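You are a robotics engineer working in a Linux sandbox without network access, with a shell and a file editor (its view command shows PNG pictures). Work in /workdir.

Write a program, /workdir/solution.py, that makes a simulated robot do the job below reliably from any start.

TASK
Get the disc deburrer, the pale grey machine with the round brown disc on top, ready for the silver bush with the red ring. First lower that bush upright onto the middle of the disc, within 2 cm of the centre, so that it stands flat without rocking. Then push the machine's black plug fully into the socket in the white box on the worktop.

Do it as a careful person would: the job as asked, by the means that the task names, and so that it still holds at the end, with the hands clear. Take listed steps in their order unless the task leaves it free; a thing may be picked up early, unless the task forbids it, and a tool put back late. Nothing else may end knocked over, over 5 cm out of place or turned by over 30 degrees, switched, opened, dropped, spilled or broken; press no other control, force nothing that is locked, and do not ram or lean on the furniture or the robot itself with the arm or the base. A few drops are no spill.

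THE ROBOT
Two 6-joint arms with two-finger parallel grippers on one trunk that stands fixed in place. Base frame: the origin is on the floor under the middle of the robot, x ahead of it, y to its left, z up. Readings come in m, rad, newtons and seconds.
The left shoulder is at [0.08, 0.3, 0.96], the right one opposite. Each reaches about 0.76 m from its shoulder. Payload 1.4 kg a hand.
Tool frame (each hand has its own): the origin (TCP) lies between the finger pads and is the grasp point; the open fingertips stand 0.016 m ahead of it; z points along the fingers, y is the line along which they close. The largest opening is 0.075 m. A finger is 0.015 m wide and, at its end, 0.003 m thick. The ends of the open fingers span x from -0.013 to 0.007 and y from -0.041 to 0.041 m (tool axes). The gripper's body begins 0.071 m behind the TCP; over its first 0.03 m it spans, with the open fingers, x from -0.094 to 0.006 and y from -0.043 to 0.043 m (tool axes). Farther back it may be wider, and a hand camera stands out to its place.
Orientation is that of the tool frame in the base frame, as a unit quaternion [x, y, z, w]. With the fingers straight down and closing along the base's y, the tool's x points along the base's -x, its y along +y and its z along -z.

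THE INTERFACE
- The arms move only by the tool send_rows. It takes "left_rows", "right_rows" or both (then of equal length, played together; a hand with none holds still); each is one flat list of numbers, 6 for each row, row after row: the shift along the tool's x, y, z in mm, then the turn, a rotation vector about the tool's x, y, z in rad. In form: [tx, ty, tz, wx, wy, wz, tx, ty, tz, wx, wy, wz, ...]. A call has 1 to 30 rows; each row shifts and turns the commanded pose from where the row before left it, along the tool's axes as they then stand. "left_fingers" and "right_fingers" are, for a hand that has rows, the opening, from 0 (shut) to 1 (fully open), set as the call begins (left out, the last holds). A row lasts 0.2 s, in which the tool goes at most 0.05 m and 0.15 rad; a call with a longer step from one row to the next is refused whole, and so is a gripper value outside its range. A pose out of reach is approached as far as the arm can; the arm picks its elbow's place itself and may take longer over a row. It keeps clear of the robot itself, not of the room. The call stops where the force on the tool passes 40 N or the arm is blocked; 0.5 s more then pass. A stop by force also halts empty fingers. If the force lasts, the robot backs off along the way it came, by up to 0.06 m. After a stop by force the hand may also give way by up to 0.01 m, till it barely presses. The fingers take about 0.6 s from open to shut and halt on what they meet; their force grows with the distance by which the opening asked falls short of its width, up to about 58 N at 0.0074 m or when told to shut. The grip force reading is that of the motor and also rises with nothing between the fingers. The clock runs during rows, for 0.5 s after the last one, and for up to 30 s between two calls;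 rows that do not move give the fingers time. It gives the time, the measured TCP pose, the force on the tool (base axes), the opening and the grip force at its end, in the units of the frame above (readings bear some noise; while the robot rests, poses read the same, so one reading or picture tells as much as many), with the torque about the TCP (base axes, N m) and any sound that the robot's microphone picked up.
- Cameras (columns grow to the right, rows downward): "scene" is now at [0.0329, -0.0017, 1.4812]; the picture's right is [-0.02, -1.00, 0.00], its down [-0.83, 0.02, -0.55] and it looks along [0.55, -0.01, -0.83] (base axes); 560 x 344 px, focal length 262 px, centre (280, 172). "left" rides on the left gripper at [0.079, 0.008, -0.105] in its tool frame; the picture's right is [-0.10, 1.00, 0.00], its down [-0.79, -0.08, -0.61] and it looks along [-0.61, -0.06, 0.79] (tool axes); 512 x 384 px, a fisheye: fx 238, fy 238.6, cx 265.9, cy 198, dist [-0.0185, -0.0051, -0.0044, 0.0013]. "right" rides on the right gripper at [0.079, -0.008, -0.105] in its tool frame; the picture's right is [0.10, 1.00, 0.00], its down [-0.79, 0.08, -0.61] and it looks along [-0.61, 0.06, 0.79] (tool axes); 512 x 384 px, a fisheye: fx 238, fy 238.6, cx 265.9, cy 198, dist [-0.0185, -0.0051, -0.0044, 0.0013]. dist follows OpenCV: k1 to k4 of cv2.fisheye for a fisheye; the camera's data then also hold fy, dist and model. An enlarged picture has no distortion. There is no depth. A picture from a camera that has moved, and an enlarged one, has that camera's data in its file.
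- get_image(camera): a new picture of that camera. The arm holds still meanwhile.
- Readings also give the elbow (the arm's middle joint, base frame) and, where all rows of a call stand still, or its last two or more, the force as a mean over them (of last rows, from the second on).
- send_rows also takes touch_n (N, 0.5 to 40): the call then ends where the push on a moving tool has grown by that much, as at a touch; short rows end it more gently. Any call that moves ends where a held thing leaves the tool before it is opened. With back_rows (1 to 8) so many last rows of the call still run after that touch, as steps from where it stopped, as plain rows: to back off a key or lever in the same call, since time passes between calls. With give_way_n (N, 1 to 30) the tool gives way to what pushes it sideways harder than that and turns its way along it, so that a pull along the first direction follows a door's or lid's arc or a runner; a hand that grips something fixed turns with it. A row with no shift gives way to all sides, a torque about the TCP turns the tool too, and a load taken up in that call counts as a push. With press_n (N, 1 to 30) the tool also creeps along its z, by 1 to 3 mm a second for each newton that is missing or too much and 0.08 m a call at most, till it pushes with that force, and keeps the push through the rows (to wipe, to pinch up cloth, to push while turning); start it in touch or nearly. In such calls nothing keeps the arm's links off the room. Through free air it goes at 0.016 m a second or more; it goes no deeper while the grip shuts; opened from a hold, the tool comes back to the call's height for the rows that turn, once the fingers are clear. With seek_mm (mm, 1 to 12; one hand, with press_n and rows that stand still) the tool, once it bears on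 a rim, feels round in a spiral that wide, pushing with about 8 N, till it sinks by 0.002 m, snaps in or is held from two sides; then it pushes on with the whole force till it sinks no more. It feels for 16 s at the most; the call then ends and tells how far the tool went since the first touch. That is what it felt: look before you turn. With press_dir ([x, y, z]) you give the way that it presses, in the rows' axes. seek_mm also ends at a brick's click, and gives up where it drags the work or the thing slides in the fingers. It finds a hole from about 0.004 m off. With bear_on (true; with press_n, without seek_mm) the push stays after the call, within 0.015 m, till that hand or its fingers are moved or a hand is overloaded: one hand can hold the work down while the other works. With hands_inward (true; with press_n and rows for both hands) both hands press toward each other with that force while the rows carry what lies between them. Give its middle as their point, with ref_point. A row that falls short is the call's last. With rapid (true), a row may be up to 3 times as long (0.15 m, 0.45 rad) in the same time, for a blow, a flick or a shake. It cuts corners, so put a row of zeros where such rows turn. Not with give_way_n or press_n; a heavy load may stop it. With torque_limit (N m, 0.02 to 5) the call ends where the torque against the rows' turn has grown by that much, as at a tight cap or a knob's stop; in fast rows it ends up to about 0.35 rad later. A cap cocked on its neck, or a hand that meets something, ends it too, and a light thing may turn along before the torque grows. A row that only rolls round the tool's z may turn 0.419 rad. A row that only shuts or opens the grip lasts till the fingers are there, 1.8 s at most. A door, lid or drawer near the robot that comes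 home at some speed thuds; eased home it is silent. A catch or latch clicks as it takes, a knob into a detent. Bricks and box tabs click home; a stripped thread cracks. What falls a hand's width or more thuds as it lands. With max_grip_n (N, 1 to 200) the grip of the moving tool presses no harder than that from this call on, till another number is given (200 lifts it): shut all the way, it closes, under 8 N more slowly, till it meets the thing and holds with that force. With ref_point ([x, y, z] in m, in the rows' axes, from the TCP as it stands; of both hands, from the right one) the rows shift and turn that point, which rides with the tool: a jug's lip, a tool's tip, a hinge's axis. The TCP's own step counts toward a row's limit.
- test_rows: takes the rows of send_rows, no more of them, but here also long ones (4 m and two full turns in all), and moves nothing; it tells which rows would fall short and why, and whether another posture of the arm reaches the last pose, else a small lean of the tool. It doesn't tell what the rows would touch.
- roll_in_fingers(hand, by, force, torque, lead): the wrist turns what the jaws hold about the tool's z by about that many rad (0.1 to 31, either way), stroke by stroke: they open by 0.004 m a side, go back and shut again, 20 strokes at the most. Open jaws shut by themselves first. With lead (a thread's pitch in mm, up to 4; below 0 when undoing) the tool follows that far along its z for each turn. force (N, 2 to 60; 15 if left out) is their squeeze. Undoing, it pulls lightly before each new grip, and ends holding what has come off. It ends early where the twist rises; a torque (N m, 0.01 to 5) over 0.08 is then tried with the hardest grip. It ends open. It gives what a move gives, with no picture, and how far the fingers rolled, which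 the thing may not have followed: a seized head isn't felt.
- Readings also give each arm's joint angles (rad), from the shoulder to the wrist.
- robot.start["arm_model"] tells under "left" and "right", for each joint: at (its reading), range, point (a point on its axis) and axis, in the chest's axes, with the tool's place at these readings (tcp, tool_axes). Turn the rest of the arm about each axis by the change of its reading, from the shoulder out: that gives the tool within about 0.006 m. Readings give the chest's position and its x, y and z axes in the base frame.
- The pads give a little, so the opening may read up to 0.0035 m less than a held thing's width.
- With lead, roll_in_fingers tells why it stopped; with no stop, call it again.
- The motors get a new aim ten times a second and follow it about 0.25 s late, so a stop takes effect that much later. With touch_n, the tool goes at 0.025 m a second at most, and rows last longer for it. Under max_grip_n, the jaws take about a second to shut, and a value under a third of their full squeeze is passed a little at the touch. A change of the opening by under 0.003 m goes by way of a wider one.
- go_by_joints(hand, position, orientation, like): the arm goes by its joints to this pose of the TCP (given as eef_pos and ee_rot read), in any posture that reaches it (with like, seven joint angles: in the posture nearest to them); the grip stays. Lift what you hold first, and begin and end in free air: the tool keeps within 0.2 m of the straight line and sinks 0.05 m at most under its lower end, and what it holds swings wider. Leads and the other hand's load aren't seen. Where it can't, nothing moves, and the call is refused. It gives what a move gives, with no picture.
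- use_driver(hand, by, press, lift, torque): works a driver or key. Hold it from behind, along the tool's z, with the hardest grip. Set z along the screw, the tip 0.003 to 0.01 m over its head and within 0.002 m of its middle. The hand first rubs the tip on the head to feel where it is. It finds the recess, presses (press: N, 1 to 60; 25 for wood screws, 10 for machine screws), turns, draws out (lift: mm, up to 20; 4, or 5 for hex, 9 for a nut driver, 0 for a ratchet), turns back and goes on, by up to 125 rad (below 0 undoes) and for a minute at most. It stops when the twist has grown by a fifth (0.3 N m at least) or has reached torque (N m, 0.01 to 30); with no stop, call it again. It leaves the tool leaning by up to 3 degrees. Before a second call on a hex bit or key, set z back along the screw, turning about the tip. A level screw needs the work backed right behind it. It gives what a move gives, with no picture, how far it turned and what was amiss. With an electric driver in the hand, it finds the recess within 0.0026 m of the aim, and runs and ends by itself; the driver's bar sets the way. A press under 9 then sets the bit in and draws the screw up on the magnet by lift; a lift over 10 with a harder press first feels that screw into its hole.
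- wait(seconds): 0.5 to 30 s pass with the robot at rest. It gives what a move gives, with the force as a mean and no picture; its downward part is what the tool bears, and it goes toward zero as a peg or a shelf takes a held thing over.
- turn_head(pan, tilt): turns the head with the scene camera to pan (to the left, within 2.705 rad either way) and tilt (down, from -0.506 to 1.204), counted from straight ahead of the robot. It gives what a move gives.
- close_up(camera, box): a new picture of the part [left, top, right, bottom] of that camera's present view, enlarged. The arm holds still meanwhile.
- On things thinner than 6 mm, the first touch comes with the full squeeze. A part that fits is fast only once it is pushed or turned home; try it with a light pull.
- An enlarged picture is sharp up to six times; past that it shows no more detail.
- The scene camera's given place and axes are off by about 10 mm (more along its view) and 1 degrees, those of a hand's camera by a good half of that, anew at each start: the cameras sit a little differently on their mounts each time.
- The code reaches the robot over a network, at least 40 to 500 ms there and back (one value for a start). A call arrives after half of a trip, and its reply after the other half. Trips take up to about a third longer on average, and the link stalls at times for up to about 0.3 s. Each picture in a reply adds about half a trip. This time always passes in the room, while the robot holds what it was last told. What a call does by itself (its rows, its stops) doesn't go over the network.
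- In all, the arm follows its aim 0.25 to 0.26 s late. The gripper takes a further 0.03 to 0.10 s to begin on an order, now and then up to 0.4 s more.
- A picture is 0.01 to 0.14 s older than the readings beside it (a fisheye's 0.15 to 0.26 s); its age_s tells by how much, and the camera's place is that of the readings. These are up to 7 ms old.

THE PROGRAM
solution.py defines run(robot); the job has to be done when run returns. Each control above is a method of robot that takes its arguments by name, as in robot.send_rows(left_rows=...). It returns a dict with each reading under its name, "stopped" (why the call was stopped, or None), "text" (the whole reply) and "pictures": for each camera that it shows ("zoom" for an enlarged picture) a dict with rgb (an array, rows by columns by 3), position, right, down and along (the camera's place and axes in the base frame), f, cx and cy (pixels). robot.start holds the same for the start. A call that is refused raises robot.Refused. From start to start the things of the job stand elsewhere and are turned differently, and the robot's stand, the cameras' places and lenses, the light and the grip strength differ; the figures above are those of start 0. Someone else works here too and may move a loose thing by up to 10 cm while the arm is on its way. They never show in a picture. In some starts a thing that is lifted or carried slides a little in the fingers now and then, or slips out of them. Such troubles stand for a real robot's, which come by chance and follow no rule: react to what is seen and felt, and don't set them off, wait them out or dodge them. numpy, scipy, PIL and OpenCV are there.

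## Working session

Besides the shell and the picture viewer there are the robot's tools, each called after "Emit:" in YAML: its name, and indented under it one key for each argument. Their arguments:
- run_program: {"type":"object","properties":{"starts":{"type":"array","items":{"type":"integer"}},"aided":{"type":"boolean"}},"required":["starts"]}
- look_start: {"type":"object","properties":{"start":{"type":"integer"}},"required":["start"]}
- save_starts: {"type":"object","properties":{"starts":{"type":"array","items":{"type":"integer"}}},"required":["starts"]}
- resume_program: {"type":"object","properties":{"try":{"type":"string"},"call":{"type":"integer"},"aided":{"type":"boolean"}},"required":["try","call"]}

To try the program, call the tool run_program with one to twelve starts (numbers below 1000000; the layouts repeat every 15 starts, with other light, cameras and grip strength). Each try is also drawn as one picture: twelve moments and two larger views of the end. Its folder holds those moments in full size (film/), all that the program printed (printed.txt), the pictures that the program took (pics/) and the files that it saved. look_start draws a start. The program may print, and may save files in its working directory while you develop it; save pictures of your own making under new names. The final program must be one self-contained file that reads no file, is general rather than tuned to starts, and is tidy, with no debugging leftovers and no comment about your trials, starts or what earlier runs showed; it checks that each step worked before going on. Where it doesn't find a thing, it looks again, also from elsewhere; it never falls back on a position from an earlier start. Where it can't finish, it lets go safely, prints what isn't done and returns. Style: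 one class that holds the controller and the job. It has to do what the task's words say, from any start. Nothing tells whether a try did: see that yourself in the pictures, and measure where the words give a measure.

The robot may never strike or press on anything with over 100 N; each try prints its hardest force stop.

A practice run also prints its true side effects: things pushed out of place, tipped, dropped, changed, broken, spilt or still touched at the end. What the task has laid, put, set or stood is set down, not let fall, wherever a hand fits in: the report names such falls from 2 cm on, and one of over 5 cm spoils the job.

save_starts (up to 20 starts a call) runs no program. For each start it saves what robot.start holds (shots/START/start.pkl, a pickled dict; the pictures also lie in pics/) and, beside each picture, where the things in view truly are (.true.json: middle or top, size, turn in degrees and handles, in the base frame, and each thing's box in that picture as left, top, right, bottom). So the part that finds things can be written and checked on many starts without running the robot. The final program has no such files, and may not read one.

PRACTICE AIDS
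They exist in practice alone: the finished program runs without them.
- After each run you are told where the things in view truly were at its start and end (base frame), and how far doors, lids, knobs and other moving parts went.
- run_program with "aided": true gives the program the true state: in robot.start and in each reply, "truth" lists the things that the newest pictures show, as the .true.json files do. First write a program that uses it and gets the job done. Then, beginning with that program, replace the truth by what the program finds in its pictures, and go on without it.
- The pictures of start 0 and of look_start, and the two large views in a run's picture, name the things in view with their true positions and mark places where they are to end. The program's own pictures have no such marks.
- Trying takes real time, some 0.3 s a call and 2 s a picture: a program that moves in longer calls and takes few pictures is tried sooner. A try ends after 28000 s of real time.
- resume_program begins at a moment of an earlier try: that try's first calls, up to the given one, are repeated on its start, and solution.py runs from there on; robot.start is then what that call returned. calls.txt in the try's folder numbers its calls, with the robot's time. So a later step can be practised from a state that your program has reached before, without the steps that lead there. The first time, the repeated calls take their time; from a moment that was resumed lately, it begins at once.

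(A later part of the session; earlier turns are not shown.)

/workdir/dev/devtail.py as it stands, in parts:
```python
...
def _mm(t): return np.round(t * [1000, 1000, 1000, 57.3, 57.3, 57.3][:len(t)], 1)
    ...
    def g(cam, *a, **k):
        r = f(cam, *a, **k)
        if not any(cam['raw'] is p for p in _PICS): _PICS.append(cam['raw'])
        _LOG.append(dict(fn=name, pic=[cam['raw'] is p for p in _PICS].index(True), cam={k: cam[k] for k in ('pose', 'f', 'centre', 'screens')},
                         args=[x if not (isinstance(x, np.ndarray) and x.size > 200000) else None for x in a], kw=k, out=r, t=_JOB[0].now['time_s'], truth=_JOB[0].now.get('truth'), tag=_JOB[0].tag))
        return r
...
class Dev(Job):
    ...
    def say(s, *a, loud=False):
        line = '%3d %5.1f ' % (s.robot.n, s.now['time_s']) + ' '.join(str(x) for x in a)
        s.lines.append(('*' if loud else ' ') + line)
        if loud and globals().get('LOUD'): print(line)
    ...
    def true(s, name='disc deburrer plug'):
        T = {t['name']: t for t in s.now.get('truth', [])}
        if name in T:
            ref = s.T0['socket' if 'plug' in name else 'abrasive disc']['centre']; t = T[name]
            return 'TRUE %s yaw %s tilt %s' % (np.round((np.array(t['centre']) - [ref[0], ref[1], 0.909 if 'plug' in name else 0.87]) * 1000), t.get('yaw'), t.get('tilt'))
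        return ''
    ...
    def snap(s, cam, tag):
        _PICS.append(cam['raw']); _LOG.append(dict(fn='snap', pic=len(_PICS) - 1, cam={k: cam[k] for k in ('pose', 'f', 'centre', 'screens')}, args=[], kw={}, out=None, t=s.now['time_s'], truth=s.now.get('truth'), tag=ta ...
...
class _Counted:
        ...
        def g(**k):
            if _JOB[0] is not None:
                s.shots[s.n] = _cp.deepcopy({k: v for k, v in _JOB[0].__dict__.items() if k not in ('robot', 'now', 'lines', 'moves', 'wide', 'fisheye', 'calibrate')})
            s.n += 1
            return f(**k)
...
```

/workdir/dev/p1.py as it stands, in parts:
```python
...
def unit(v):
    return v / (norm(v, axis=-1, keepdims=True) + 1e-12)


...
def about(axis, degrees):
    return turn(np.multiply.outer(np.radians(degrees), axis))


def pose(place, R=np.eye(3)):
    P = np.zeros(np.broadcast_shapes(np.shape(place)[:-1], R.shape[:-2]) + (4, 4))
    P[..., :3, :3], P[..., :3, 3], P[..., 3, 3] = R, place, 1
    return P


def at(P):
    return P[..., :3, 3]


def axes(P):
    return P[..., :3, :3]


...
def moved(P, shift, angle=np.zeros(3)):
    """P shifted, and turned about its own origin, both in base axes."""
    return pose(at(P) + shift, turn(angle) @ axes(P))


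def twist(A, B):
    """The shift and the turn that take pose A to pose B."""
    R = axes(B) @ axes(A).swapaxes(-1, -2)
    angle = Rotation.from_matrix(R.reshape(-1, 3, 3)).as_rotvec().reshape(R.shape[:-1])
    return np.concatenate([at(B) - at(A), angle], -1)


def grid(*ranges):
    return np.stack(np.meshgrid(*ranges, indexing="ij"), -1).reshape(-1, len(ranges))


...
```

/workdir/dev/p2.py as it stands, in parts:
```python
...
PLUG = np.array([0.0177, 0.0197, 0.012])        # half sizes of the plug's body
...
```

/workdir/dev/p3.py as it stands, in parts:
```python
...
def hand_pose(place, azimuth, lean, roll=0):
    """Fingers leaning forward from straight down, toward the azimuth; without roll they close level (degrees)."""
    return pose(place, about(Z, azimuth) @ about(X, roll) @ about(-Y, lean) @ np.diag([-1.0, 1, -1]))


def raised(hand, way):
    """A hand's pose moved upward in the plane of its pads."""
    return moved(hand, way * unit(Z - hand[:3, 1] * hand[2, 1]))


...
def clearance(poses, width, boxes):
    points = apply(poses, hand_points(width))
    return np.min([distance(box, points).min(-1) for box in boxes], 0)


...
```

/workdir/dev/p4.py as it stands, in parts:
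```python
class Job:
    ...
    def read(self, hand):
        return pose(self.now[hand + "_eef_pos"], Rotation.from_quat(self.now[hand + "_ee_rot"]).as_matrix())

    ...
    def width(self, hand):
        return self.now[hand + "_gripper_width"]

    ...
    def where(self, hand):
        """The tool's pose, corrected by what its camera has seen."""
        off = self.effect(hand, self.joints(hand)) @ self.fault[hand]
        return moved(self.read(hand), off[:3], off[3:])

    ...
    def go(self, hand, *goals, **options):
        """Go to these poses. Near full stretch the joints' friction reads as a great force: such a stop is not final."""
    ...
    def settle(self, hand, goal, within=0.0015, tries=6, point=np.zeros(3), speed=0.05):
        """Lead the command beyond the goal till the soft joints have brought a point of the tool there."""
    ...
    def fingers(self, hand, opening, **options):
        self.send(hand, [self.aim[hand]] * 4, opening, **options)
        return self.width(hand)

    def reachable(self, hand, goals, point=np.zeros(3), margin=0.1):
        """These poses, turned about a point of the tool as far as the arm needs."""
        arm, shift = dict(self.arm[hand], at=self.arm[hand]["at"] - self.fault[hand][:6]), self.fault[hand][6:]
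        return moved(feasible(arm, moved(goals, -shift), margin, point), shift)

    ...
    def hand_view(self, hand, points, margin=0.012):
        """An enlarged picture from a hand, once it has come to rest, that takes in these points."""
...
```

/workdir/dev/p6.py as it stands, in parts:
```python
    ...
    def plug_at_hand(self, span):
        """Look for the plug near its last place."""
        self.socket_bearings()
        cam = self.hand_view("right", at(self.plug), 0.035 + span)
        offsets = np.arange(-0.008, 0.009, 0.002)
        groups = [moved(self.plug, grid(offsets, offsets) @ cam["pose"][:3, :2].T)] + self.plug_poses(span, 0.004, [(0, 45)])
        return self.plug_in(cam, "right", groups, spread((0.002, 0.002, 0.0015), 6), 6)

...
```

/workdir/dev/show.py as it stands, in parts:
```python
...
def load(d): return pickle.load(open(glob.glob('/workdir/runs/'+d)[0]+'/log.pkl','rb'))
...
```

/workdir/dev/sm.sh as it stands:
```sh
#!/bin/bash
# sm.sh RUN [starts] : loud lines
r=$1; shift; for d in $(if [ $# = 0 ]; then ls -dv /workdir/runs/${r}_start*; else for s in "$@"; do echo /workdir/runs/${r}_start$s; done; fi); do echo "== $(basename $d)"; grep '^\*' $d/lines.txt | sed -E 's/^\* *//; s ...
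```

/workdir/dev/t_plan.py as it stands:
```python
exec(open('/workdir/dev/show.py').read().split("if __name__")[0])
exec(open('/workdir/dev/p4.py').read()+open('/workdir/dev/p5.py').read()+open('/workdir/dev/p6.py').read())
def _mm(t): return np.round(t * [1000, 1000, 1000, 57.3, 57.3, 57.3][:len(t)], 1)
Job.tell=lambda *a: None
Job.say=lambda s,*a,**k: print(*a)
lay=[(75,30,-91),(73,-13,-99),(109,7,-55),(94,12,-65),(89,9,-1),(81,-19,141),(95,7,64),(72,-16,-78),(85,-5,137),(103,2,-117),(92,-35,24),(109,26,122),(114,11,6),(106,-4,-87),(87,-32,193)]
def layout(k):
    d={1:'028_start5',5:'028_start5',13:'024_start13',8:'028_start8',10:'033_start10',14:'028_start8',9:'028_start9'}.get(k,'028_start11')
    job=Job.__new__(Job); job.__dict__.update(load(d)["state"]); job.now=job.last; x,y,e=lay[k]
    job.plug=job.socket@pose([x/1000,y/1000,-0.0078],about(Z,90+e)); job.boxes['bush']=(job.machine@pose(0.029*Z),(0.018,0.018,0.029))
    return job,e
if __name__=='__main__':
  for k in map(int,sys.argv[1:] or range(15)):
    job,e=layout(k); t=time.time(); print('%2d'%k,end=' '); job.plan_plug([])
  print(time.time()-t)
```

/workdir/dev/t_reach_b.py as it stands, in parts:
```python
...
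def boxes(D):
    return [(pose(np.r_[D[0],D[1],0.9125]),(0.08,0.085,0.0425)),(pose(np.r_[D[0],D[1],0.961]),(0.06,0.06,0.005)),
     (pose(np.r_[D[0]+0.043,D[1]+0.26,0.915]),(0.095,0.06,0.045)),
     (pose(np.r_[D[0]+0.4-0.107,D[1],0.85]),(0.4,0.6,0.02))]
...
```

View /workdir/dev/t.png

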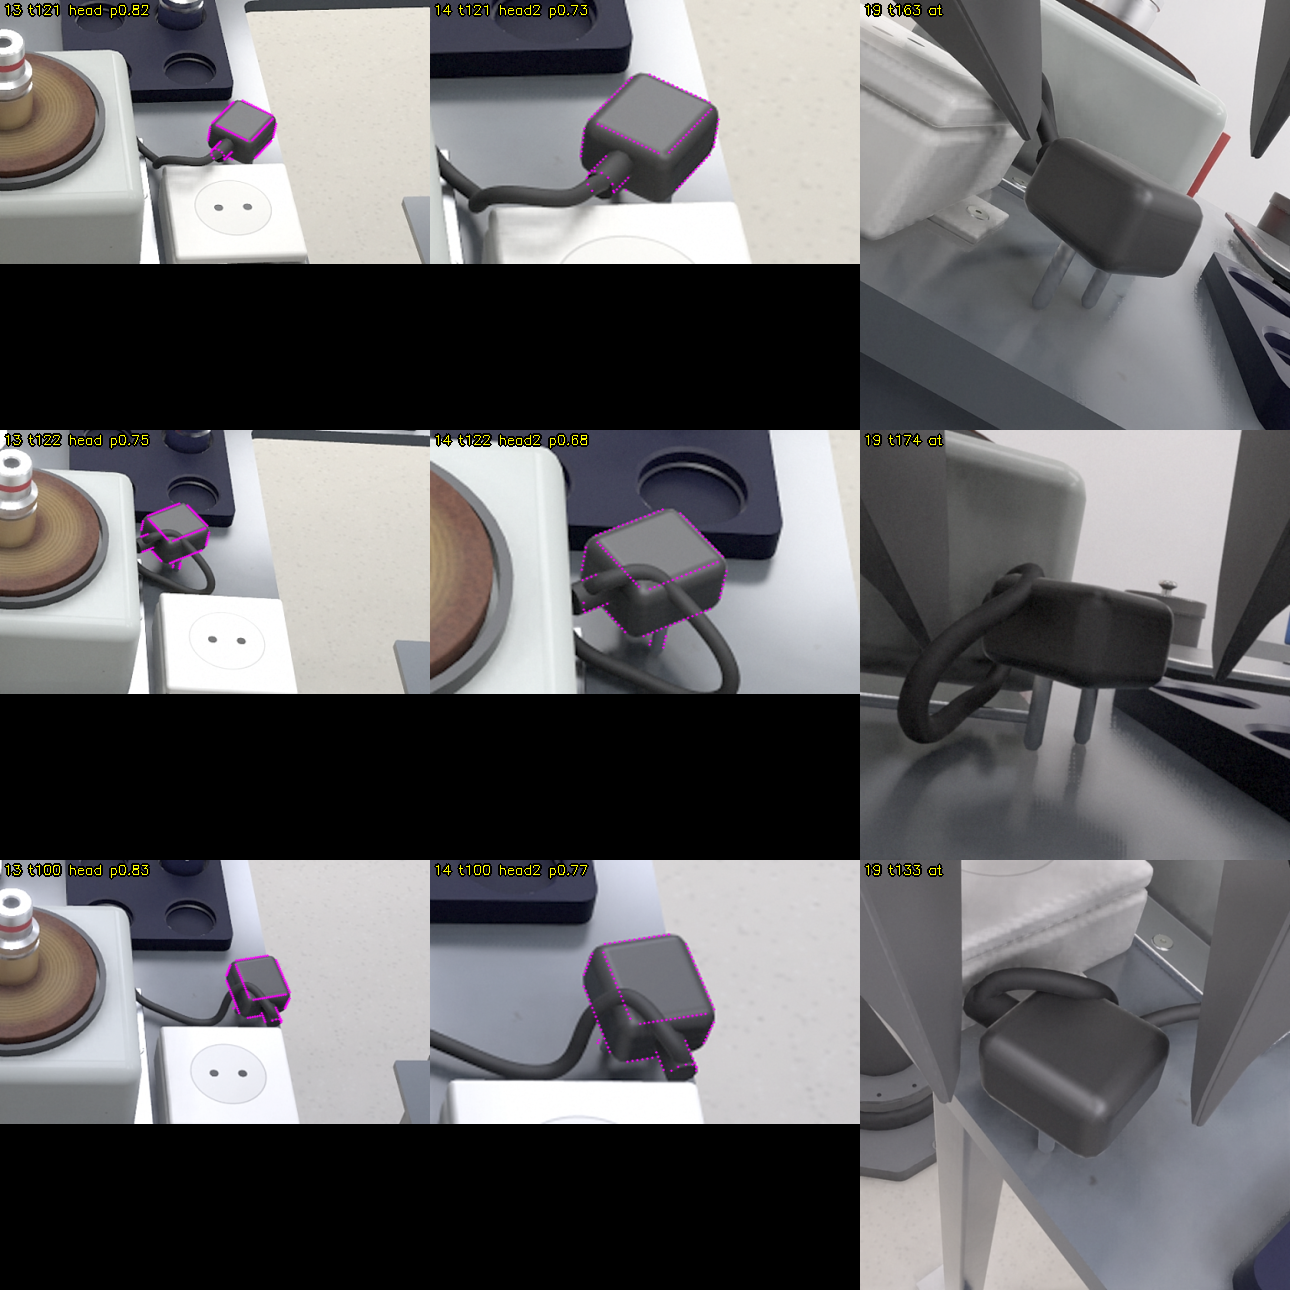

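```bash
cd /workdir/runs; for d in 04[5-9]_start* 058_start*; do python3 - "$d" <<'E'
import sys,re
d=sys.argv[1]; last=None; out=[]
L=open(d+'/lines.txt').read().split('\n')
for i,l in enumerate(L):
    if ' plan e ' in l: last=re.sub(r' (open|gap|short|seat) [-\d.]+','',l[l.index('plan e')+5:l.index(' cost')]).replace('swivel ','s').replace('lean ','L').replace('yaw ','y').replace('roll ','r')
    if ' width ' in l and 'bush' not in l and ' for ' in l:
        w=l[l.index('width'):].split(' TRUE')[0]
        h=[re.sub(r'\s+',' ',x[x.index('held ')+5:]) for x in L[i+1:i+5] if ' held [' in x][:1]
        t=[x[x.index('TRUE'):] for x in L[i+1:i+5] if 'plug lifted' in x and 'TRUE' in x][:1]
        print(d[:3]+'_'+d[9:],last,'|',w,h[0][:48] if h else '',t[0][t[0].index('tilt'):] if t else ''); break
E
done
```

```text
046_1 e -98 s90 L50 h -2 y6 r0 az -2 | width 41.4 for 39.4  
046_2 e -56 s90 L40 h -7 y0 r0 az 34 | width 39.2 for 39.4 [-5.8 -0.6 9. 0.3 8.5 -0.4] 0.0392 tilt 2
046_4 e -1 s0 L40 h -7 y0 r-5 az -0 | width 35.8 for 35.4 [ -3.5 0.6 10.9 -63.1 8.8 -64.4] 0.0358 tilt 3
046_7 e -77 s90 L35 h -7 y0 r0 az 14 | width 39.3 for 39.4 [-0.1 0.8 0.5 -0.2 3.8 0.6] 0.0393 tilt 6
046_9 e -115 s90 L35 h -7 y6 r-15 az -20 | width 52.4 for 39.4  
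047_0 e -88 s90 L45 h -6 y12 r-10 az 14 | width 39.3 for 39.4 [ 3.7 0.7 3.9 -0.3 -4.5 -0.5] 0.0393 tilt 9
047_1 e -98 s90 L45 h -0 y0 r5 az -9 | width 40.2 for 39.4  tilt 2
047_3 e -64 s90 L45 h -6 y0 r0 az 25 | width 39.4 for 39.4 [-2. 0.8 2.9 -0.5 -0.3 0.6] 0.0394 tilt 4
047_4 e -1 s0 L40 h -7 y0 r-5 az -0 | width 35.3 for 35.4 [ 0.1 -0.6 0.9 0.3 -1. -0.3] 0.0353 tilt 4
047_6 e 64 s0 L40 h -7 y0 r5 az 64 | width 35.5 for 35.4 [ 0.5 -0.8 -1.5 -0.7 5.2 0.3] 0.0355 tilt 5
048_10 e 25 s0 L35 h -7 y0 r0 az 26 | width 35.3 for 35.4 [ 0.4 0.4 -1.4 0.2 1.2 -0.1] 0.0353 tilt 1
048_12 e 6 s-0 L40 h -7 y0 r-5 az 5 | width 35.6 for 35.4 [-0.3 -0.2 2.3 1.2 -1. -0.7] 0.0356 tilt 3
048_13 e -88 s90 L45 h -3 y0 r0 az 2 | width 39.3 for 39.4 [ 5.1 0.2 4.1 -0.1 -0.4 0.1] 0.0393 tilt 1
048_14 e 193 s-90 L0 h -9 y0 r5 az 103 | width 23.0 for 39.4  
048_7 e -78 s90 L40 h -4 y-6 r-5 az 7 | width 39.6 for 39.4 [ 1.2 0.4 0.5 -0.7 -2.1 0.4] 0.0396 tilt 10
048_8 e 135 s-53 L40 h -4 y0 r5 az 82 | width 52.8 for 52.8 [-1.8 1.8 -1.9 -3.1 7.1 0.6] 0.0528 tilt 3
048_9 e -116 s90 L30 h -5 y0 r-15 az -27 | width 39.1 for 39.4 [ 4.7 1.8 4.9 0.4 -2.6 -0.4] 0.0391 tilt 10
049_1 e -98 s90 L45 h -3 y0 r5 az -9 | width 39.3 for 39.4 [ 1.3 0.1 3. -1.1 -1.7 1.2] 0.0393 tilt 3
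049_13 e -87 s90 L45 h -6 y0 r0 az 3 | width 39.6 for 39.4 [ 0.9 0.7 6.2 -0.7 7. 0.8] 0.0396 tilt 3
049_2 e -55 s90 L45 h -6 y0 r0 az 35 | width 39.1 for 39.4 [ 2.7 -0.4 4.9 -0.5 8.6 0. ] 0.0391 tilt 4
049_3 e -63 s90 L50 h -5 y0 r-5 az 25 | width 39.1 for 39.4 [ 0.1 -0.9 1.4 0.3 -2.7 0.3] 0.0391 tilt 7
049_8 e 137 s-53 L35 h -5 y0 r10 az 85 | width 54.4 for 52.8 [ 1.9 2.5 -1. -7.7 -0.8 7.3] 0.0544 tilt 4
058_11 e 122 s-53 L50 h -6 y0 r5 az 68 | width 53.6 for 52.8 [-1.9 -0.5 -3.3 -5.7 -3.5 2.1] 0.0536 tilt 7
058_14 e 192 s-58 L0 h -11 y0 r0 az 135 | width 9.7 for 52.2  
058_5 e 142 s-58 L55 h -8 y0 r25 az 84 | width 0.0 for 52.2  
```

```bash
cd /workdir/dev; python3 - <<'E'
import json,glob,pickle
import numpy as np
for s in range(15):
    f=glob.glob('/workdir/shots/%d/**/000_scene*.true.json'%s,recursive=True) or glob.glob('/workdir/shots/%d/**/*scene*true.json'%s,recursive=True)
    T=json.load(open(f[0])); T=T if isinstance(T,list) else T.get('things',T)
    T={t['name']:t for t in T}
    if s==5: print(T['disc deburrer plug'],T['socket'])
    print(s,T['socket']['centre'],T['disc deburrer plug']['centre'],T['disc deburrer plug'].get('yaw'))
L=pickle.load(open('/workdir/runs/058_start5/log.pkl','rb')); a=L['state']['arm']['right']
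np.set_printoptions(precision=3,suppress=True)
for k in a: print(k,a[k])
E
```

```text
0 [0.557, -0.147, 0.898] [0.632, -0.117, 0.891] -1.0
1 [0.607, -0.147, 0.898] [0.68, -0.16, 0.891] -9.0
2 [0.557, -0.147, 0.898] [0.666, -0.14, 0.891] 35.0
3 [0.557, -0.097, 0.898] [0.651, -0.085, 0.891] 25.0
4 [0.557, -0.097, 0.898] [0.646, -0.088, 0.891] 89.0
{'name': 'disc deburrer plug', 'centre': [0.688, -0.166, 0.891], 'size': [0.036, 0.04, 0.043], 'yaw': -129.0, 'tilt': 1, 'foot_top_z': [0.87, 0.913], 'box': [378, 186, 395, 200]} {'name': 'socket', 'centre': [0.607, -0.147, 0.898], 'size': [0.084, 0.084, 0.022], 'yaw': 90.0, 'tilt': 0, 'foot_top_z': [0.887, 0.909], 'box': [367, 197, 398, 223]}
5 [0.607, -0.147, 0.898] [0.688, -0.166, 0.891] -129.0
6 [0.557, -0.147, 0.898] [0.652, -0.14, 0.891] 154.0
7 [0.557, -0.147, 0.898] [0.629, -0.163, 0.891] 12.0
8 [0.507, -0.147, 0.898] [0.592, -0.152, 0.892] -133.0
9 [0.557, -0.247, 0.898] [0.66, -0.245, 0.891] -27.0
10 [0.507, -0.197, 0.898] [0.599, -0.232, 0.891] 114.0
11 [0.557, -0.147, 0.898] [0.666, -0.121, 0.891] -148.0
12 [0.557, -0.147, 0.898] [0.671, -0.136, 0.891] 96.0
13 [0.607, -0.197, 0.898] [0.713, -0.201, 0.891] 3.0
14 [0.507, -0.147, 0.898] [0.594, -0.179, 0.891] -77.0
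at [-0.005  0.468  1.628  1.044  1.574 -0.005]
range [[-2.583  3.019]
 [-1.536  2.059]
 [ 0.035  3.054]
 [-1.536  1.536]
 [ 0.035  3.107]
 [-2.059  2.059]]
point [[ 0.06  -0.3    0.919]
 [ 0.08  -0.3    0.96 ]
 [ 0.199 -0.301  1.196]
 [ 0.441 -0.302  1.125]
 [ 0.481 -0.302  1.051]
 [ 0.441 -0.302  1.016]]
axis [[ 0.     0.     1.   ]
 [ 0.005  1.     0.   ]
 [ 0.005  1.     0.   ]
 [ 0.005  1.     0.   ]
 [-1.     0.005 -0.001]
 [ 0.001 -0.003 -1.   ]]
tool [[-1.    -0.     0.002  0.397]
 [-0.     1.    -0.003 -0.302]
 [-0.001 -0.003 -1.     0.884]
 [ 0.     0.     0.     1.   ]]
```

```bash
cd /workdir/dev; cat > t_fl.py <<'E'
exec(open('/workdir/dev/t_plan.py').read().rsplit("if __name__",1)[0])
def study(k):
    job,e=layout(k)
    print('layout',k,e,'least roll for (rows: lean, cols: psi 0..70); gap mm')
    psis=np.arange(0,71,10); rolls=np.arange(-10,56,2.5)
    for L in range(-20,61,10):
        psi,roll=grid(psis,rolls).T
        hands=job.plug@hand_pose(0*Z,-psi-90,L,-roll)@pose(0.002*Z)
        short=np.degrees(norm(twist(hands,job.reachable('right',hands,margin=0.07)),axis=1)).reshape(len(psis),-1)
        gap=(clearance(hands,0.062,job.boxes.values())*1000).reshape(len(psis),-1)
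        seat=job.seat(0.0)@hand_pose(0*Z,-90,L,0)@pose(0.002*Z)
        s=np.degrees(norm(twist(seat,job.reachable('right',seat,margin=0.1))))
        print('L%3d seat %2.0f |'%(L,s),' '.join(('%3.0f/%3.0f'%(rolls[np.argmax(r<1)],g[np.argmax(r<1)]) if (r<1).any() else '  (%2.0f) '%r.min()) for r,g in zip(short,gap)))
for k in map(int,sys.argv[1:]): study(k)
E
OMP_NUM_THREADS=1 python3 t_fl.py 5 11 8 14; grep -h -E "stand|open|released|TRUE" /workdir/runs/031_start*/lines.txt | cut -c1-140 | head -0
```

```text
layout 5 141 least roll for (rows: lean, cols: psi 0..70); gap mm
L-20 seat 49 |  45/-19  25/-19  30/-19  35/-22  40/-24  50/-35   ( 5)    (15) 
L-10 seat 40 |  52/-18  28/-19  30/-18  32/-18  38/-19  42/-25  50/-37   ( 5) 
L  0 seat 30 |   ( 4)   32/-16  32/-16  32/-16  35/-18  38/-14  42/-24  50/-34
L 10 seat 20 |   (10)   50/-19  35/-16  32/-15  32/-12  35/-13  38/-15  40/-25
L 20 seat 11 |   (17)    ( 5)   40/-17  35/-14  32/-12  32/-12  32/-13  32/-14
L 30 seat  1 |   (24)    (12)   52/-18  40/-15  35/-10  30/-11  30/-11  28/-11
L 40 seat  0 |   (26)    (19)    ( 7)   45/-16  38/ -9  30/-12  25/ -9  22/-11
L 50 seat  0 |   (28)    (22)    (14)    ( 1)   40/-11  32/-11  25/ -8  18/-11
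L 60 seat  0 |   (32)    (24)    (17)    ( 9)   48/-15  35/-10  22/ -8  12/-11
layout 11 122 least roll for (rows: lean, cols: psi 0..70); gap mm
L-20 seat 37 |  25/-35  32/-33  38/-35  48/-37   ( 4)    (14)    (26)    (31) 
L-10 seat 27 |  28/-27  30/-41  35/-39  40/-41  48/-38   ( 4)    (14)    (25) 
L  0 seat 18 |  28/-17  30/-29  30/-40  35/-41  40/-40  48/-42   ( 3)    (12) 
L 10 seat  8 |  30/ -8  30/-15  30/-27  30/-34  32/-39  38/-40  45/-41  55/-40
L 20 seat  0 |  32/ -5  30/ -4  28/-13  28/-22  28/-22  30/-26  32/-33  38/-37
L 30 seat  0 |  38/ -6  32/ -5  28/ -3  25/-10  22/ -7  22/-17  22/-24  22/-24
L 40 seat  0 |   ( 3)   38/ -5  30/ -3  25/ -1  20/  1  15/ -6  12/-10   8/-13
L 50 seat  0 |   (10)   42/ -6  32/ -3  22/  1  15/  4  10/  5   0/  2  -8/  0
L 60 seat  0 |   (14)    ( 5)   38/ -7  22/ -7  12/ -5   0/ -1 -10/ -4 -10/ -4
layout 8 137 least roll for (rows: lean, cols: psi 0..70); gap mm
L-20 seat 24 |  -5/-38   0/-42   5/-39  12/-36  18/-38  25/-40  35/-32  50/-37
L-10 seat 15 |   0/-30   2/-29   8/-25  10/-23  15/-28  20/-37  25/-42  32/-38
L  0 seat  5 |   5/-12   8/-13   8/-13  10/-12  12/-18  15/-23  18/-26  22/-32
L 10 seat  0 |  55/-19  10/ -4  10/ -4  10/ -3  10/ -2  10/ -8  10/-13  12/-16
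L 20 seat  0 |   ( 8)   15/ -4  12/ -4  10/ -3   8/ -1   8/ -1   5/ -2   5/ -1
L 30 seat  0 |   (15)    ( 3)   15/ -4  10/ -1   8/ -1   5/ -1   0/ -1  -2/ -0
L 40 seat  0 |   (20)    (10)   20/ -4  12/  0   8/ -1   0/ -0  -5/ -1 -10/  3
L 50 seat  0 |   (24)    (16)    ( 6)   15/  1   8/ -1  -2/ -0 -10/  1 -10/  1
L 60 seat  0 |   (28)    (20)    (12)    ( 1)    8/ -4  -5/ -3 -10/ -5 -10/ -5
layout 14 193 least roll for (rows: lean, cols: psi 0..70); gap mm
L-20 seat 24 |   (37)    (26)    (20)    (13)    ( 3)   40/-18  -8/-26   0/-28
L-10 seat 15 |   (39)    (32)    (26)    (19)    ( 9)   52/-18  -2/-18   2/-19
L  0 seat  5 |   (41)    (43)    (32)    (25)    (16)    ( 5)    5/ -3   5/ -3
L 10 seat  0 |   (44)    (46)    (34)    (31)    (23)    (12)   52/-13  10/ -2
L 20 seat  0 |   (49)    (50)    (50)    (33)    (28)    (18)    ( 7)   12/ -2
L 30 seat  0 |   (55)    (55)    (55)    (36)    (30)    (24)    (13)    ( 2) 
L 40 seat  0 |   (61)    (60)    (60)    (47)    (34)    (27)    (19)    ( 9) 
L 50 seat  0 |   (68)    (67)    (66)    (60)    (39)    (30)    (23)    (15) 
L 60 seat  0 |   (74)    (73)    (72)    (66)    (58)    (36)    (27)    (19) 
```

```bash
cd /workdir/dev; sed -n '/ 84 /,/106 /p' ../runs/058_start11/lines.txt | sed -E 's/ +/ /g' | cut -c1-170 | head -24; python3 - <<'E'
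import pickle
L=pickle.load(open('/workdir/runs/048_start14/log.pkl','rb'))
print([(e['pic'],e['tag']) for e in L['log']][8:22])
E
python3 show.py 430 '058_start11@16,18,20,21,22' '048_start14@17'
```

```text
* 84 176.4 width 53.6 for 52.8 TRUE [111. 29. -17.] yaw -146.0 tilt 4
 87 183.8 plug lifted 0.84 1.00 w29 [107.7 24.7 7.8] yaw -146 tilt 7 TRUE [106. 30. 6.] yaw -146.0 tilt 7
 87 183.8 held [-1.9 -0.5 -3.3 -5.7 -3.5 2.1] 0.0536
* 87 183.8 seating 1.45
 93 209.6 settle right False 1 [14.5 9.7 -5. 2.5 -4.3 -0.5] lead [-32.4 -20.9 17.9 -6.2 6.9 1.4]
 95 211.6 bearings right True 0.44 1.00 [ 0.1 0.2 -5.9 1.1 0.3 -0.2]
 96 211.6 plug over 0.66 0.11 w6 [14.1 10. 20.7] yaw 89 tilt 10 TRUE [17. 7. 21.] yaw 90.0 tilt 9
 97 211.6 plug over 0.72 0.10 w3 [14. 10. 20.5] yaw 89 tilt 10 TRUE [17. 7. 21.] yaw 90.0 tilt 9
 105 243.0 settle right False 1 [10.4 5.9 15. 1.6 -3.5 0.4] lead [-17.4 -12.9 -40.8 -3.1 7.5 -0.6]
 105 243.0 settle right False 0 [10.1 5.8 23. 1.7 -4. 0.4] lead [-17.4 -12.9 -40.8 -3.1 7.5 -0.6]
*105 243.0 stand TRUE [121. 37. 9.] yaw -147.0 tilt 15
*106 244.9 open TRUE [105. 23. -5.] yaw -141.0 tilt 8
[(8, 'held 0.025'), (9, 'held 0.012'), (10, 'held 0.012'), (11, 'down'), (12, 'first'), (13, 'first'), (14, 'aside'), (15, 'head'), (16, 'head2'), (17, 'hover'), (18, 'hover'), (19, 'low'), (20, 'low'), (21, 'at')]
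```

View /workdir/dev/t.png

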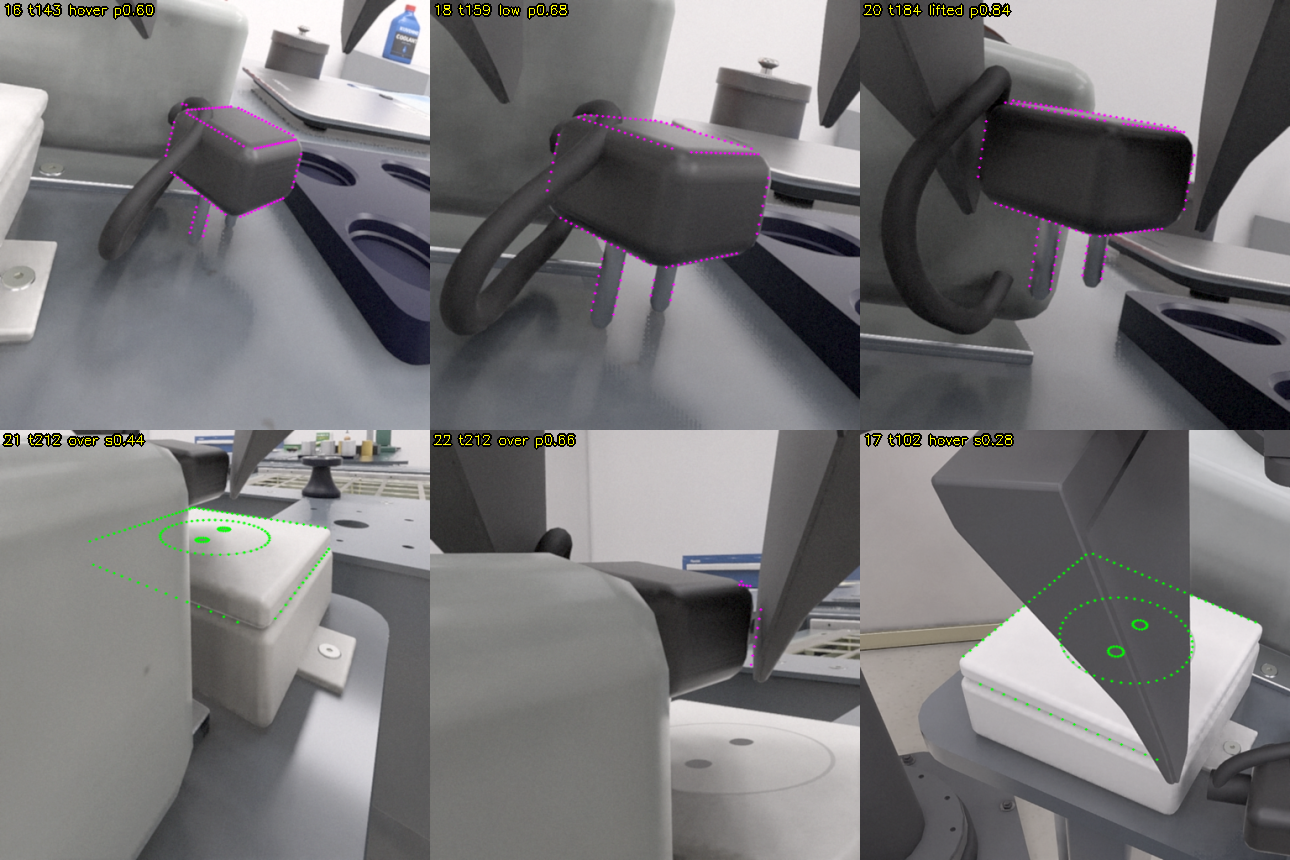

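```bash
cd /workdir/dev
grep -n "plan e" ../runs/058_start{11,14,5}/lines.txt | head -0; for s in 11 14 5; do grep -E "plug hover" ../runs/058_start$s/lines.txt | head -1 | cut -c1-130; done
cat > pinch.py <<'E'

def pinch_pose(job, psi, L, R, px, pz):
    return job.plug @ hand_pose(0 * Z, -psi - 90, L, -R) @ pose([-px, 0, -pz])

def pinch(job, psi, L, R, px, pz, opening, back=0.0, steps=(0,), lift=True, **kw):
    grip = pinch_pose(job, psi, L, R, px, pz)
    ahead = unit(np.cross(grip[:3, 1], Z))
    near = job.reachable("right", grip, margin=0.05)
    job.say('PINCH', psi, L, R, 'short %.1f gap %.1f' % (np.degrees(norm(twist(grip, near))), 1000 * clearance(near, opening, job.boxes.values())), loud=True)
    grip = near
    R_ = lambda P, m=0.12: job.reachable("right", P, margin=m)
    job.go("right", R_(raised(moved(grip, -back * ahead), 0.05), 0.2), opening=opening)
    job.settle("right", R_(raised(moved(grip, -back * ahead), 0.025)), (0.002, 0.002, 0.004), 3)
    before = job.plug; job.tag = 'low'
    job.plug_at_hand(0.008)
    grip = R_(moved(grip, at(job.plug) - at(before)), 0.05)
    job.settle("right", R_(raised(moved(grip, -back * ahead), 0.012)), (0.002, 0.002, 0.004), 3)
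    if back:
        job.settle("right", R_(moved(grip, -back * ahead)), 0.003, 3)
        job.say('behind', job.true(), loud=True)
        job.settle("right", R_(moved(grip, -back * ahead / 2)), 0.003, 2)
    job.settle("right", grip, 0.002, 4)
    job.say('at', _mm(twist(grip, job.where('right'))), job.true(), loud=True); job.snap(job.hand_view("right", at(job.plug), 0.05), 'at')
    for w in steps:
        job.fingers("right", w, **kw)
        job.say('shut %.0f: %.1f F%.0f' % (w * 1000, job.width('right') * 1000, job.now['right_gripper_force']), job.true(), loud=True)
    job.snap(job.hand_view("right", at(job.plug), 0.05), 'shut')
    if lift:
        job.go("right", R_(moved(grip, 0.04 * Z), 0.1), speed=0.06)
        job.say('lift %.1f' % (job.width('right') * 1000), job.true(), loud=True)
        job.snap(job.hand_view("right", at(job.plug) + 0.035 * Z, 0.05), 'lift')
E
cat pinch.py - <<'E' | bash mk.sh
RESUME=('058_start11',70)
def main(job):
    pinch(job, 33, 42, 20, -0.008, -0.001, 0.066, back=0.025)
E
```

```text
  70 142.6 plug hover 0.60 1.00 w20 [109.7  24.6 -18.7] yaw -149 tilt 1 TRUE [109.  26. -18.] yaw -148.0 tilt 0
  69 114.2 plug hover 0.66 1.00 w29 [ 88.1 -31.5 -17.7] yaw -77 tilt 10 TRUE [ 87. -32. -18.] yaw -77.0 tilt 7
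  70 137.9 plug hover 0.62 1.00 w25 [ 81.4 -17.8 -19. ] yaw -128 tilt 1 TRUE [ 81. -19. -18.] yaw -129.0 tilt 1
```

Emit:
resume_program:
  try: "058_start11"
  call: 70
  aided: true

```text
start 11: the program ran to its end; ended at 181 s after 22 calls; force stops 0; side effects: deburrer cord is still touched; picture: runs/059_start11/film.png
truly, at the start (base frame, m): red-ringed short bush middle [0.511, 0.219, 0.899], turned 3.0 degrees; abrasive disc middle [0.597, 0.0, 0.961], turned to 0.0 degrees (shut 0.0, open 360.0); disc deburrer plug middle [0.666, -0.121, 0.891], turned -148.0 degrees; socket middle [0.557, -0.147, 0.898], turned 90.0 degrees; reject bin middle [0.64, 0.26, 0.915], turned 90.0 degrees; suction head middle [0.595, -0.53, 0.89], turned 90.0 degrees; disc deburrer cord middle [0.642, -0.119, 0.892]; vent button middle [0.595, -0.53, 0.922], slid to -0.0 (shut 0.0, open 0.003); machined bush middle [0.8, -0.142, 0.902], turned 90.0 degrees; finished part carrier middle [0.8, -0.11, 0.876], turned 90.0 degrees
truly, at the end (base frame, m): red-ringed short bush middle [0.593, 0.002, 0.995], turned 0.0 degrees; abrasive disc middle [0.597, 0.0, 0.961], turned to 2.7 degrees (shut 0.0, open 360.0); disc deburrer plug middle [0.689, -0.095, 0.91], turned -132.0 degrees; socket middle [0.557, -0.147, 0.898], turned 90.0 degrees; disc deburrer cord middle [0.653, -0.124, 0.899]; machined bush middle [0.804, -0.142, 0.902], turned 89.0 degrees; finished part carrier middle [0.805, -0.109, 0.876], turned 89.0 degrees; machined bush middle [0.872, -0.143, 0.902], turned 89.0 degrees; machined bush middle [0.873, -0.078, 0.902], turned 89.0 degrees; reject bin middle [0.64, 0.26, 0.915], turned 90.0 degrees; parts scale middle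 [0.87, 0.09, 0.879], turned 90.0 degrees; suction head middle [0.595, -0.53, 0.89], turned 90.0 degrees
truly, parts that move: abrasive disc turns from 0 (shut) to 360 (open) degrees: 0 at the start, 0 to 2.7 on the way, 2.7 at the end; vent button slides from 0 (shut) to 3 (open) mm: -0 at the start, -0 to -0 on the way, -0 at the end; parts scale tare button slides from 0 (shut) to 2 (open) mm: -0 at the start, -0 to -0 on the way, -0 at the end
```

```bash
cd /workdir/dev; W=140 bash sm.sh 059; python3 show.py 430 '059_start11@-3:'
```

```text
== 059_start11
70 PINCH 33 42 20 short 1.1 gap -3.8
82 behind T [125 49 -14] yaw -126 tilt 68
84 at [-1.4 -20.5 8.2 -0.3 0.4 -1.2] T [125 49 -14] yaw -126 tilt 68
87 shut 0: 3.8 F57 T [136 57 -17] yaw -116 tilt 61
90 lift 3.8 T [132 52 1] yaw -131 tilt 64
```

View /workdir/dev/t.png

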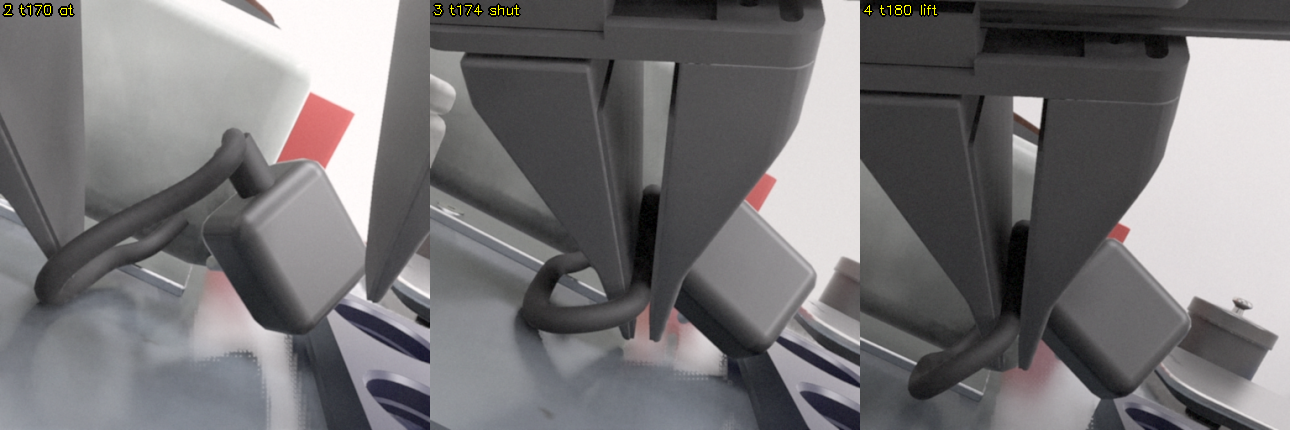

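```bash
cd /workdir/dev; sed -E 's/ +/ /g' ../runs/059_start11/lines.txt | cut -c1-150; python3 show.py 430 '059_start11@0:2'; python3 - <<'E'
import pickle,numpy as np
np.set_printoptions(precision=2,suppress=True,linewidth=150)
L=pickle.load(open('/workdir/runs/059_start11/log.pkl','rb')); S=L['state']
for m in S['moves']: print('%.0f'%m[7],np.round((m[3][:3,3]-S['socket'][:3,3])*1000),m[4],np.round(m[5]))
E
```

```text
* 70 144.1 PINCH 33 42 20 short 1.1 gap -3.8
 73 150.3 settle right True 2 [ 0. -0.4 -1.6 -0.1 0.4 -0.3] lead [ 2.6 -1.1 -0.9 0.1 -0.4 0.3]
 75 152.0 bearings right True 0.55 0.81 [ 0.9 1.8 0.4 -0.2 -0.3 0.1]
 76 152.0 plug low 0.27 1.00 w3 [109.5 23.9 -18.8] yaw -149 tilt 1 TRUE [129. 46. -17.] yaw -123.0 tilt 50
 79 160.2 settle right True 3 [ 1.7 0.7 -0.1 0.3 -0.2 0.1] lead [ 0. -2.4 -9.4 -1.1 0.4 0.1]
 82 164.8 settle right False 3 [-0.9 1. 9.4 0.6 0. -0. ] lead [ 3.8 -5.2 -31.6 -2.2 0.6 -0.4]
* 82 164.8 behind TRUE [125. 49. -14.] yaw -126.0 tilt 68
 84 168.0 settle right False 2 [-0.9 -8. 8.2 -0.4 0.7 -1.2] lead [ 6.5 12. -43.5 -2.5 -0.7 1.4]
 84 168.0 settle right False 0 [ -1.4 -20.5 8.2 -0.3 0.4 -1.2] lead [ 6.5 12. -43.5 -2.5 -0.7 1.4]
* 84 168.0 at [ -1.4 -20.5 8.2 -0.3 0.4 -1.2] TRUE [125. 49. -14.] yaw -126.0 tilt 68
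* 87 172.5 shut 0: 3.8 F57 TRUE [136. 57. -17.] yaw -116.0 tilt 61
* 90 178.4 lift 3.8 TRUE [132. 52. 1.] yaw -131.0 tilt 64
146 [93. -4. 37.] [ 0.14  0.99  0.64  0.95  0.89 -1.42] [-2.  1.  1.]
149 [98. -5. 15.] [ 0.14  1.05  0.62  0.94  0.89 -1.42] [-8. -1. -1.]
150 [101.  -6.   8.] [ 0.14  1.07  0.6   0.93  0.89 -1.42] [4. 1. 2.]
157 [106.  -5.   7.] [ 0.13  1.09  0.57  0.93  0.87 -1.42] [-5. -0. -0.]
158 [107.  -5.   2.] [ 0.13  1.11  0.55  0.94  0.87 -1.43] [-10.  -0.  -1.]
160 [108.  -5.  -3.] [ 0.13  1.11  0.57  0.92  0.87 -1.43] [6. 0. 4.]
162 [109.  -5.  -3.] [ 0.13  1.12  0.55  0.93  0.87 -1.43] [-10.  -0.   2.]
163 [109.  -5.  -4.] [ 0.13  1.12  0.56  0.92  0.87 -1.42] [-10.  -2.   3.]
165 [110.  -5.  -5.] [ 0.13  1.12  0.56  0.92  0.87 -1.42] [-1. -2.  6.]
166 [109.  -3.  -6.] [ 0.13  1.12  0.56  0.91  0.87 -1.4 ] [-10.  -4.   7.]
168 [110.  -1.  -6.] [ 0.14  1.13  0.54  0.92  0.9  -1.39] [-12.  -6.   9.]
172 [116.  15. -21.] [ 0.16  1.15  0.58  0.84  0.9  -1.4 ] [ 2. -1.  7.]
178 [106.  14.   2.] [ 0.17  1.1   0.57  0.9   0.91 -1.36] [ 5. -0. -1.]
```

View /workdir/dev/t.png

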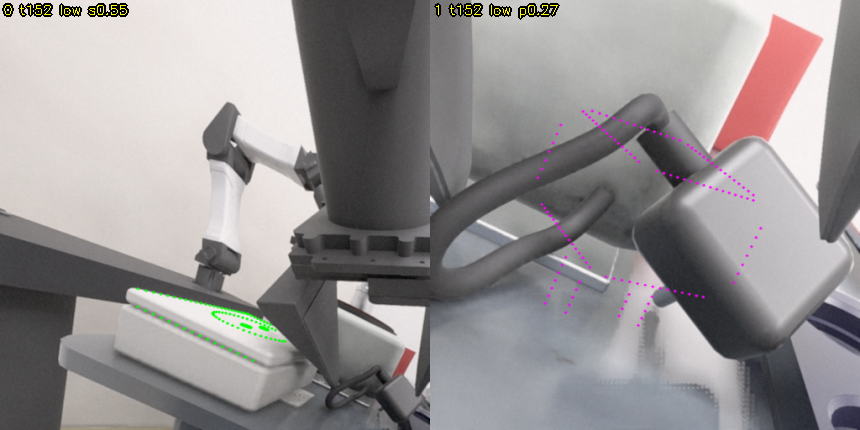

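```bash
cd /workdir/runs; ls -d 02[5-9]* 03[0-4]*; for d in 026_* 027_* 028_* 029_* 031_*; do echo "== $d"; [ -f $d/lines.txt ] && grep -E "TRUE" $d/lines.txt | sed -E 's/^(.{10}) *([a-z]+ ?[a-z]*).*TRUE/\1 \2 T/; s/ +/ /g; s/\.0 / /g; s/\. / /g; s/\.\]/]/' | awk '{k=$0; sub(/.* T /,"",k); if (k!=p) print; p=k}' | head -12 | tr '\n' ';' | cut -c1-620; echo; done
```

```text
025_start6
026_start13
027_start13
028_start11
028_start5
028_start8
028_start9
029_start11
030_start5
030_start8
031_start11
031_start44
031_start5
032_start5
032_start8
033_start10
034_start3
== 026_start13

== 027_start13

== 028_start11
 11 14.2 plug head T [109 26 -18] yaw -148 tilt 0; 23 38.8 width T [107 26 -18] yaw -147 tilt 1; 25 40.9 plug lifted T [103 30 -1] yaw -143 tilt 8;

== 028_start5
 11 13.5 plug head T [ 81 -19 -18] yaw -129 tilt 1; 25 38.6 width T [ 81 -18 -17] yaw -129 tilt 1; 27 40.6 plug lifted T [ 77 -19 4] yaw -129 tilt 1;

== 028_start8
 11 12.8 plug head T [ 85 -5 -17] yaw -133 tilt 5; 23 35.9 width T [ 85 -3 -17] yaw -138 tilt 5; 25 37.6 plug lifted T [80 -1 7] yaw -137 tilt 6;

== 028_start9
 11 10.8 plug head T [103 2 -18] yaw -27 tilt 3; 21 28.1 width T [102 3 -18] yaw -26 tilt 4; 23 29.9 plug lifted T [96 2 -2] yaw -26 tilt 5;

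== 029_start11
 11 14.2 plug head T [109 26 -18] yaw -148 tilt 0; 24 40.6 width T [107 26 -17] yaw -148 tilt 1; 26 42.8 plug lifted T [106 26 -7] yaw -141 tilt 13; 32 55.5 plug turned T [ 86 -12 -11] yaw 151 tilt 1; 34 61.5 stand T [ 85 -16 -17] yaw 151 tilt 1; 35 63.4 open T [116 -5 -18] yaw -168 tilt 17; 36 65.6 up T [118 25 -19] yaw -149 tilt 43;

== 031_start11
 11 14.2 plug head T [109 26 -18] yaw -148 tilt 0; 25 41.7 width T [107 26 -17] yaw -148 tilt 5; 27 43.6 plug lifted T [104 28 0] yaw -147 tilt 4; 35 61 stand T [ 79 20 -13] yaw 156 tilt 3; 36 62.9 open T [112 31 -19] yaw -157 tilt 43;

== 031_start44
 11 10.7 plug head T [ 87 -32 -18] yaw -77 tilt 7; 20 27.6 width T [ 93 -32 -18] yaw -83 tilt 14; 22 29.5 plug lifted T [ 95 -29 6] yaw -83 tilt 14; 27 45.5 stand T [ 96 -58 -28] yaw -113 tilt 41;

== 031_start5
 11 13.5 plug head T [ 81 -19 -18] yaw -129 tilt 1; 24 37.6 width T [ 80 -17 -17] yaw -135 tilt 10; 26 40.1 plug lifted T [ 74 -21 -6] yaw -135 tilt 13; 30 50.7 plug turned T [ 15 -23 30] yaw 147 tilt 3; 33 57.6 stand T [ 13 -22 22] yaw 145 tilt 1; 34 59.4 open T [ 69 -40 -18] yaw -145 tilt 7;
```

```bash
cd /workdir/dev; grep -E "plug hover" ../runs/048_start10/lines.txt | head -1 | cut -c1-130
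cat >> pinch.py <<'E'

def true_plug(job):
    t = {t['name']: t for t in job.now['truth']}['disc deburrer plug']; ref = job.T0['socket']['centre']
    return job.socket @ pose([t['centre'][0] - ref[0], t['centre'][1] - ref[1], -0.0078], about(Z, t['yaw'])), t.get('tilt', 0)

def trial(job, psi, L, R, grip_n, px=-0.008, pz=-0.001, opening=0.072):
    job.hand_view("right", at(job.plug), 0.05)
    job.plug, tl = true_plug(job)
    if tl > 20:
        raise RuntimeError('toppled')
    R_ = lambda P, m=0.12: job.reachable("right", P, margin=m)
    grip = R_(pinch_pose(job, psi, L, R, px, pz), 0.05)
    job.go("right", R_(moved(job.where("right"), (grip[2, 3] + 0.05 - job.where("right")[2, 3]) * Z), 0.2), R_(raised(grip, 0.05), 0.2), opening=opening)
    job.settle("right", R_(raised(grip, 0.03)), (0.002, 0.002, 0.004), 3)
    before = job.plug; job.tag = 'low'
    job.plug_at_hand(0.008)
    grip = R_(moved(grip, at(job.plug) - at(before)), 0.05)
    job.settle("right", R_(raised(grip, 0.012)), (0.002, 0.002, 0.004), 3)
    job.settle("right", grip, 0.002, 4)
    n = axes(job.plug).T @ job.where('right')[:3, 1]
    job.say('TRIAL', psi, L, R, grip_n, 'w0 %.1f' % (2000 * np.abs(n) @ PLUG), 'miss', _mm(twist(grip, job.where('right'))[:3]), job.true(), loud=True)
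    job.fingers("right", 0, max_grip_n=grip_n); w = [job.width('right')]
    job.fingers("right", 0); w.append(job.width('right')); t1 = job.true()
    if grip_n < 100:
        job.fingers("right", 0, max_grip_n=200); w.append(job.width('right'))
    job.snap(job.hand_view("right", at(job.plug), 0.05), 'shut %d %d %d' % (psi, R, grip_n))
    job.say('  ->', _mm(np.array(w)), t1, job.true(), loud=True)
    for o in (job.width('right') + 0.004, job.width('right') + 0.012, opening):
        job.fingers("right", o)
E
cat pinch.py - <<'E' | bash mk.sh
RESUME=('048_start10',CALL)
def main(job):
    for t in ((0,35,25,200),(0,35,25,7),(30,35,0,200),(30,35,0,7),(35,35,20,200),(48,35,18,200),(0,35,33,200),(58,35,0,200)):
        trial(job,*t)
E
```

```text
  64 104.7 plug hover 0.77 0.76 w31 [ 91.4 -34.2 -18.1] yaw 116 tilt 1 TRUE [ 92. -35. -18.] yaw 114.0 tilt 2
```

```bash
cd /workdir; sed -i 's/,CALL)/,64)/' solution.py; python3 -m py_compile solution.py
```

```text
(no output)
```

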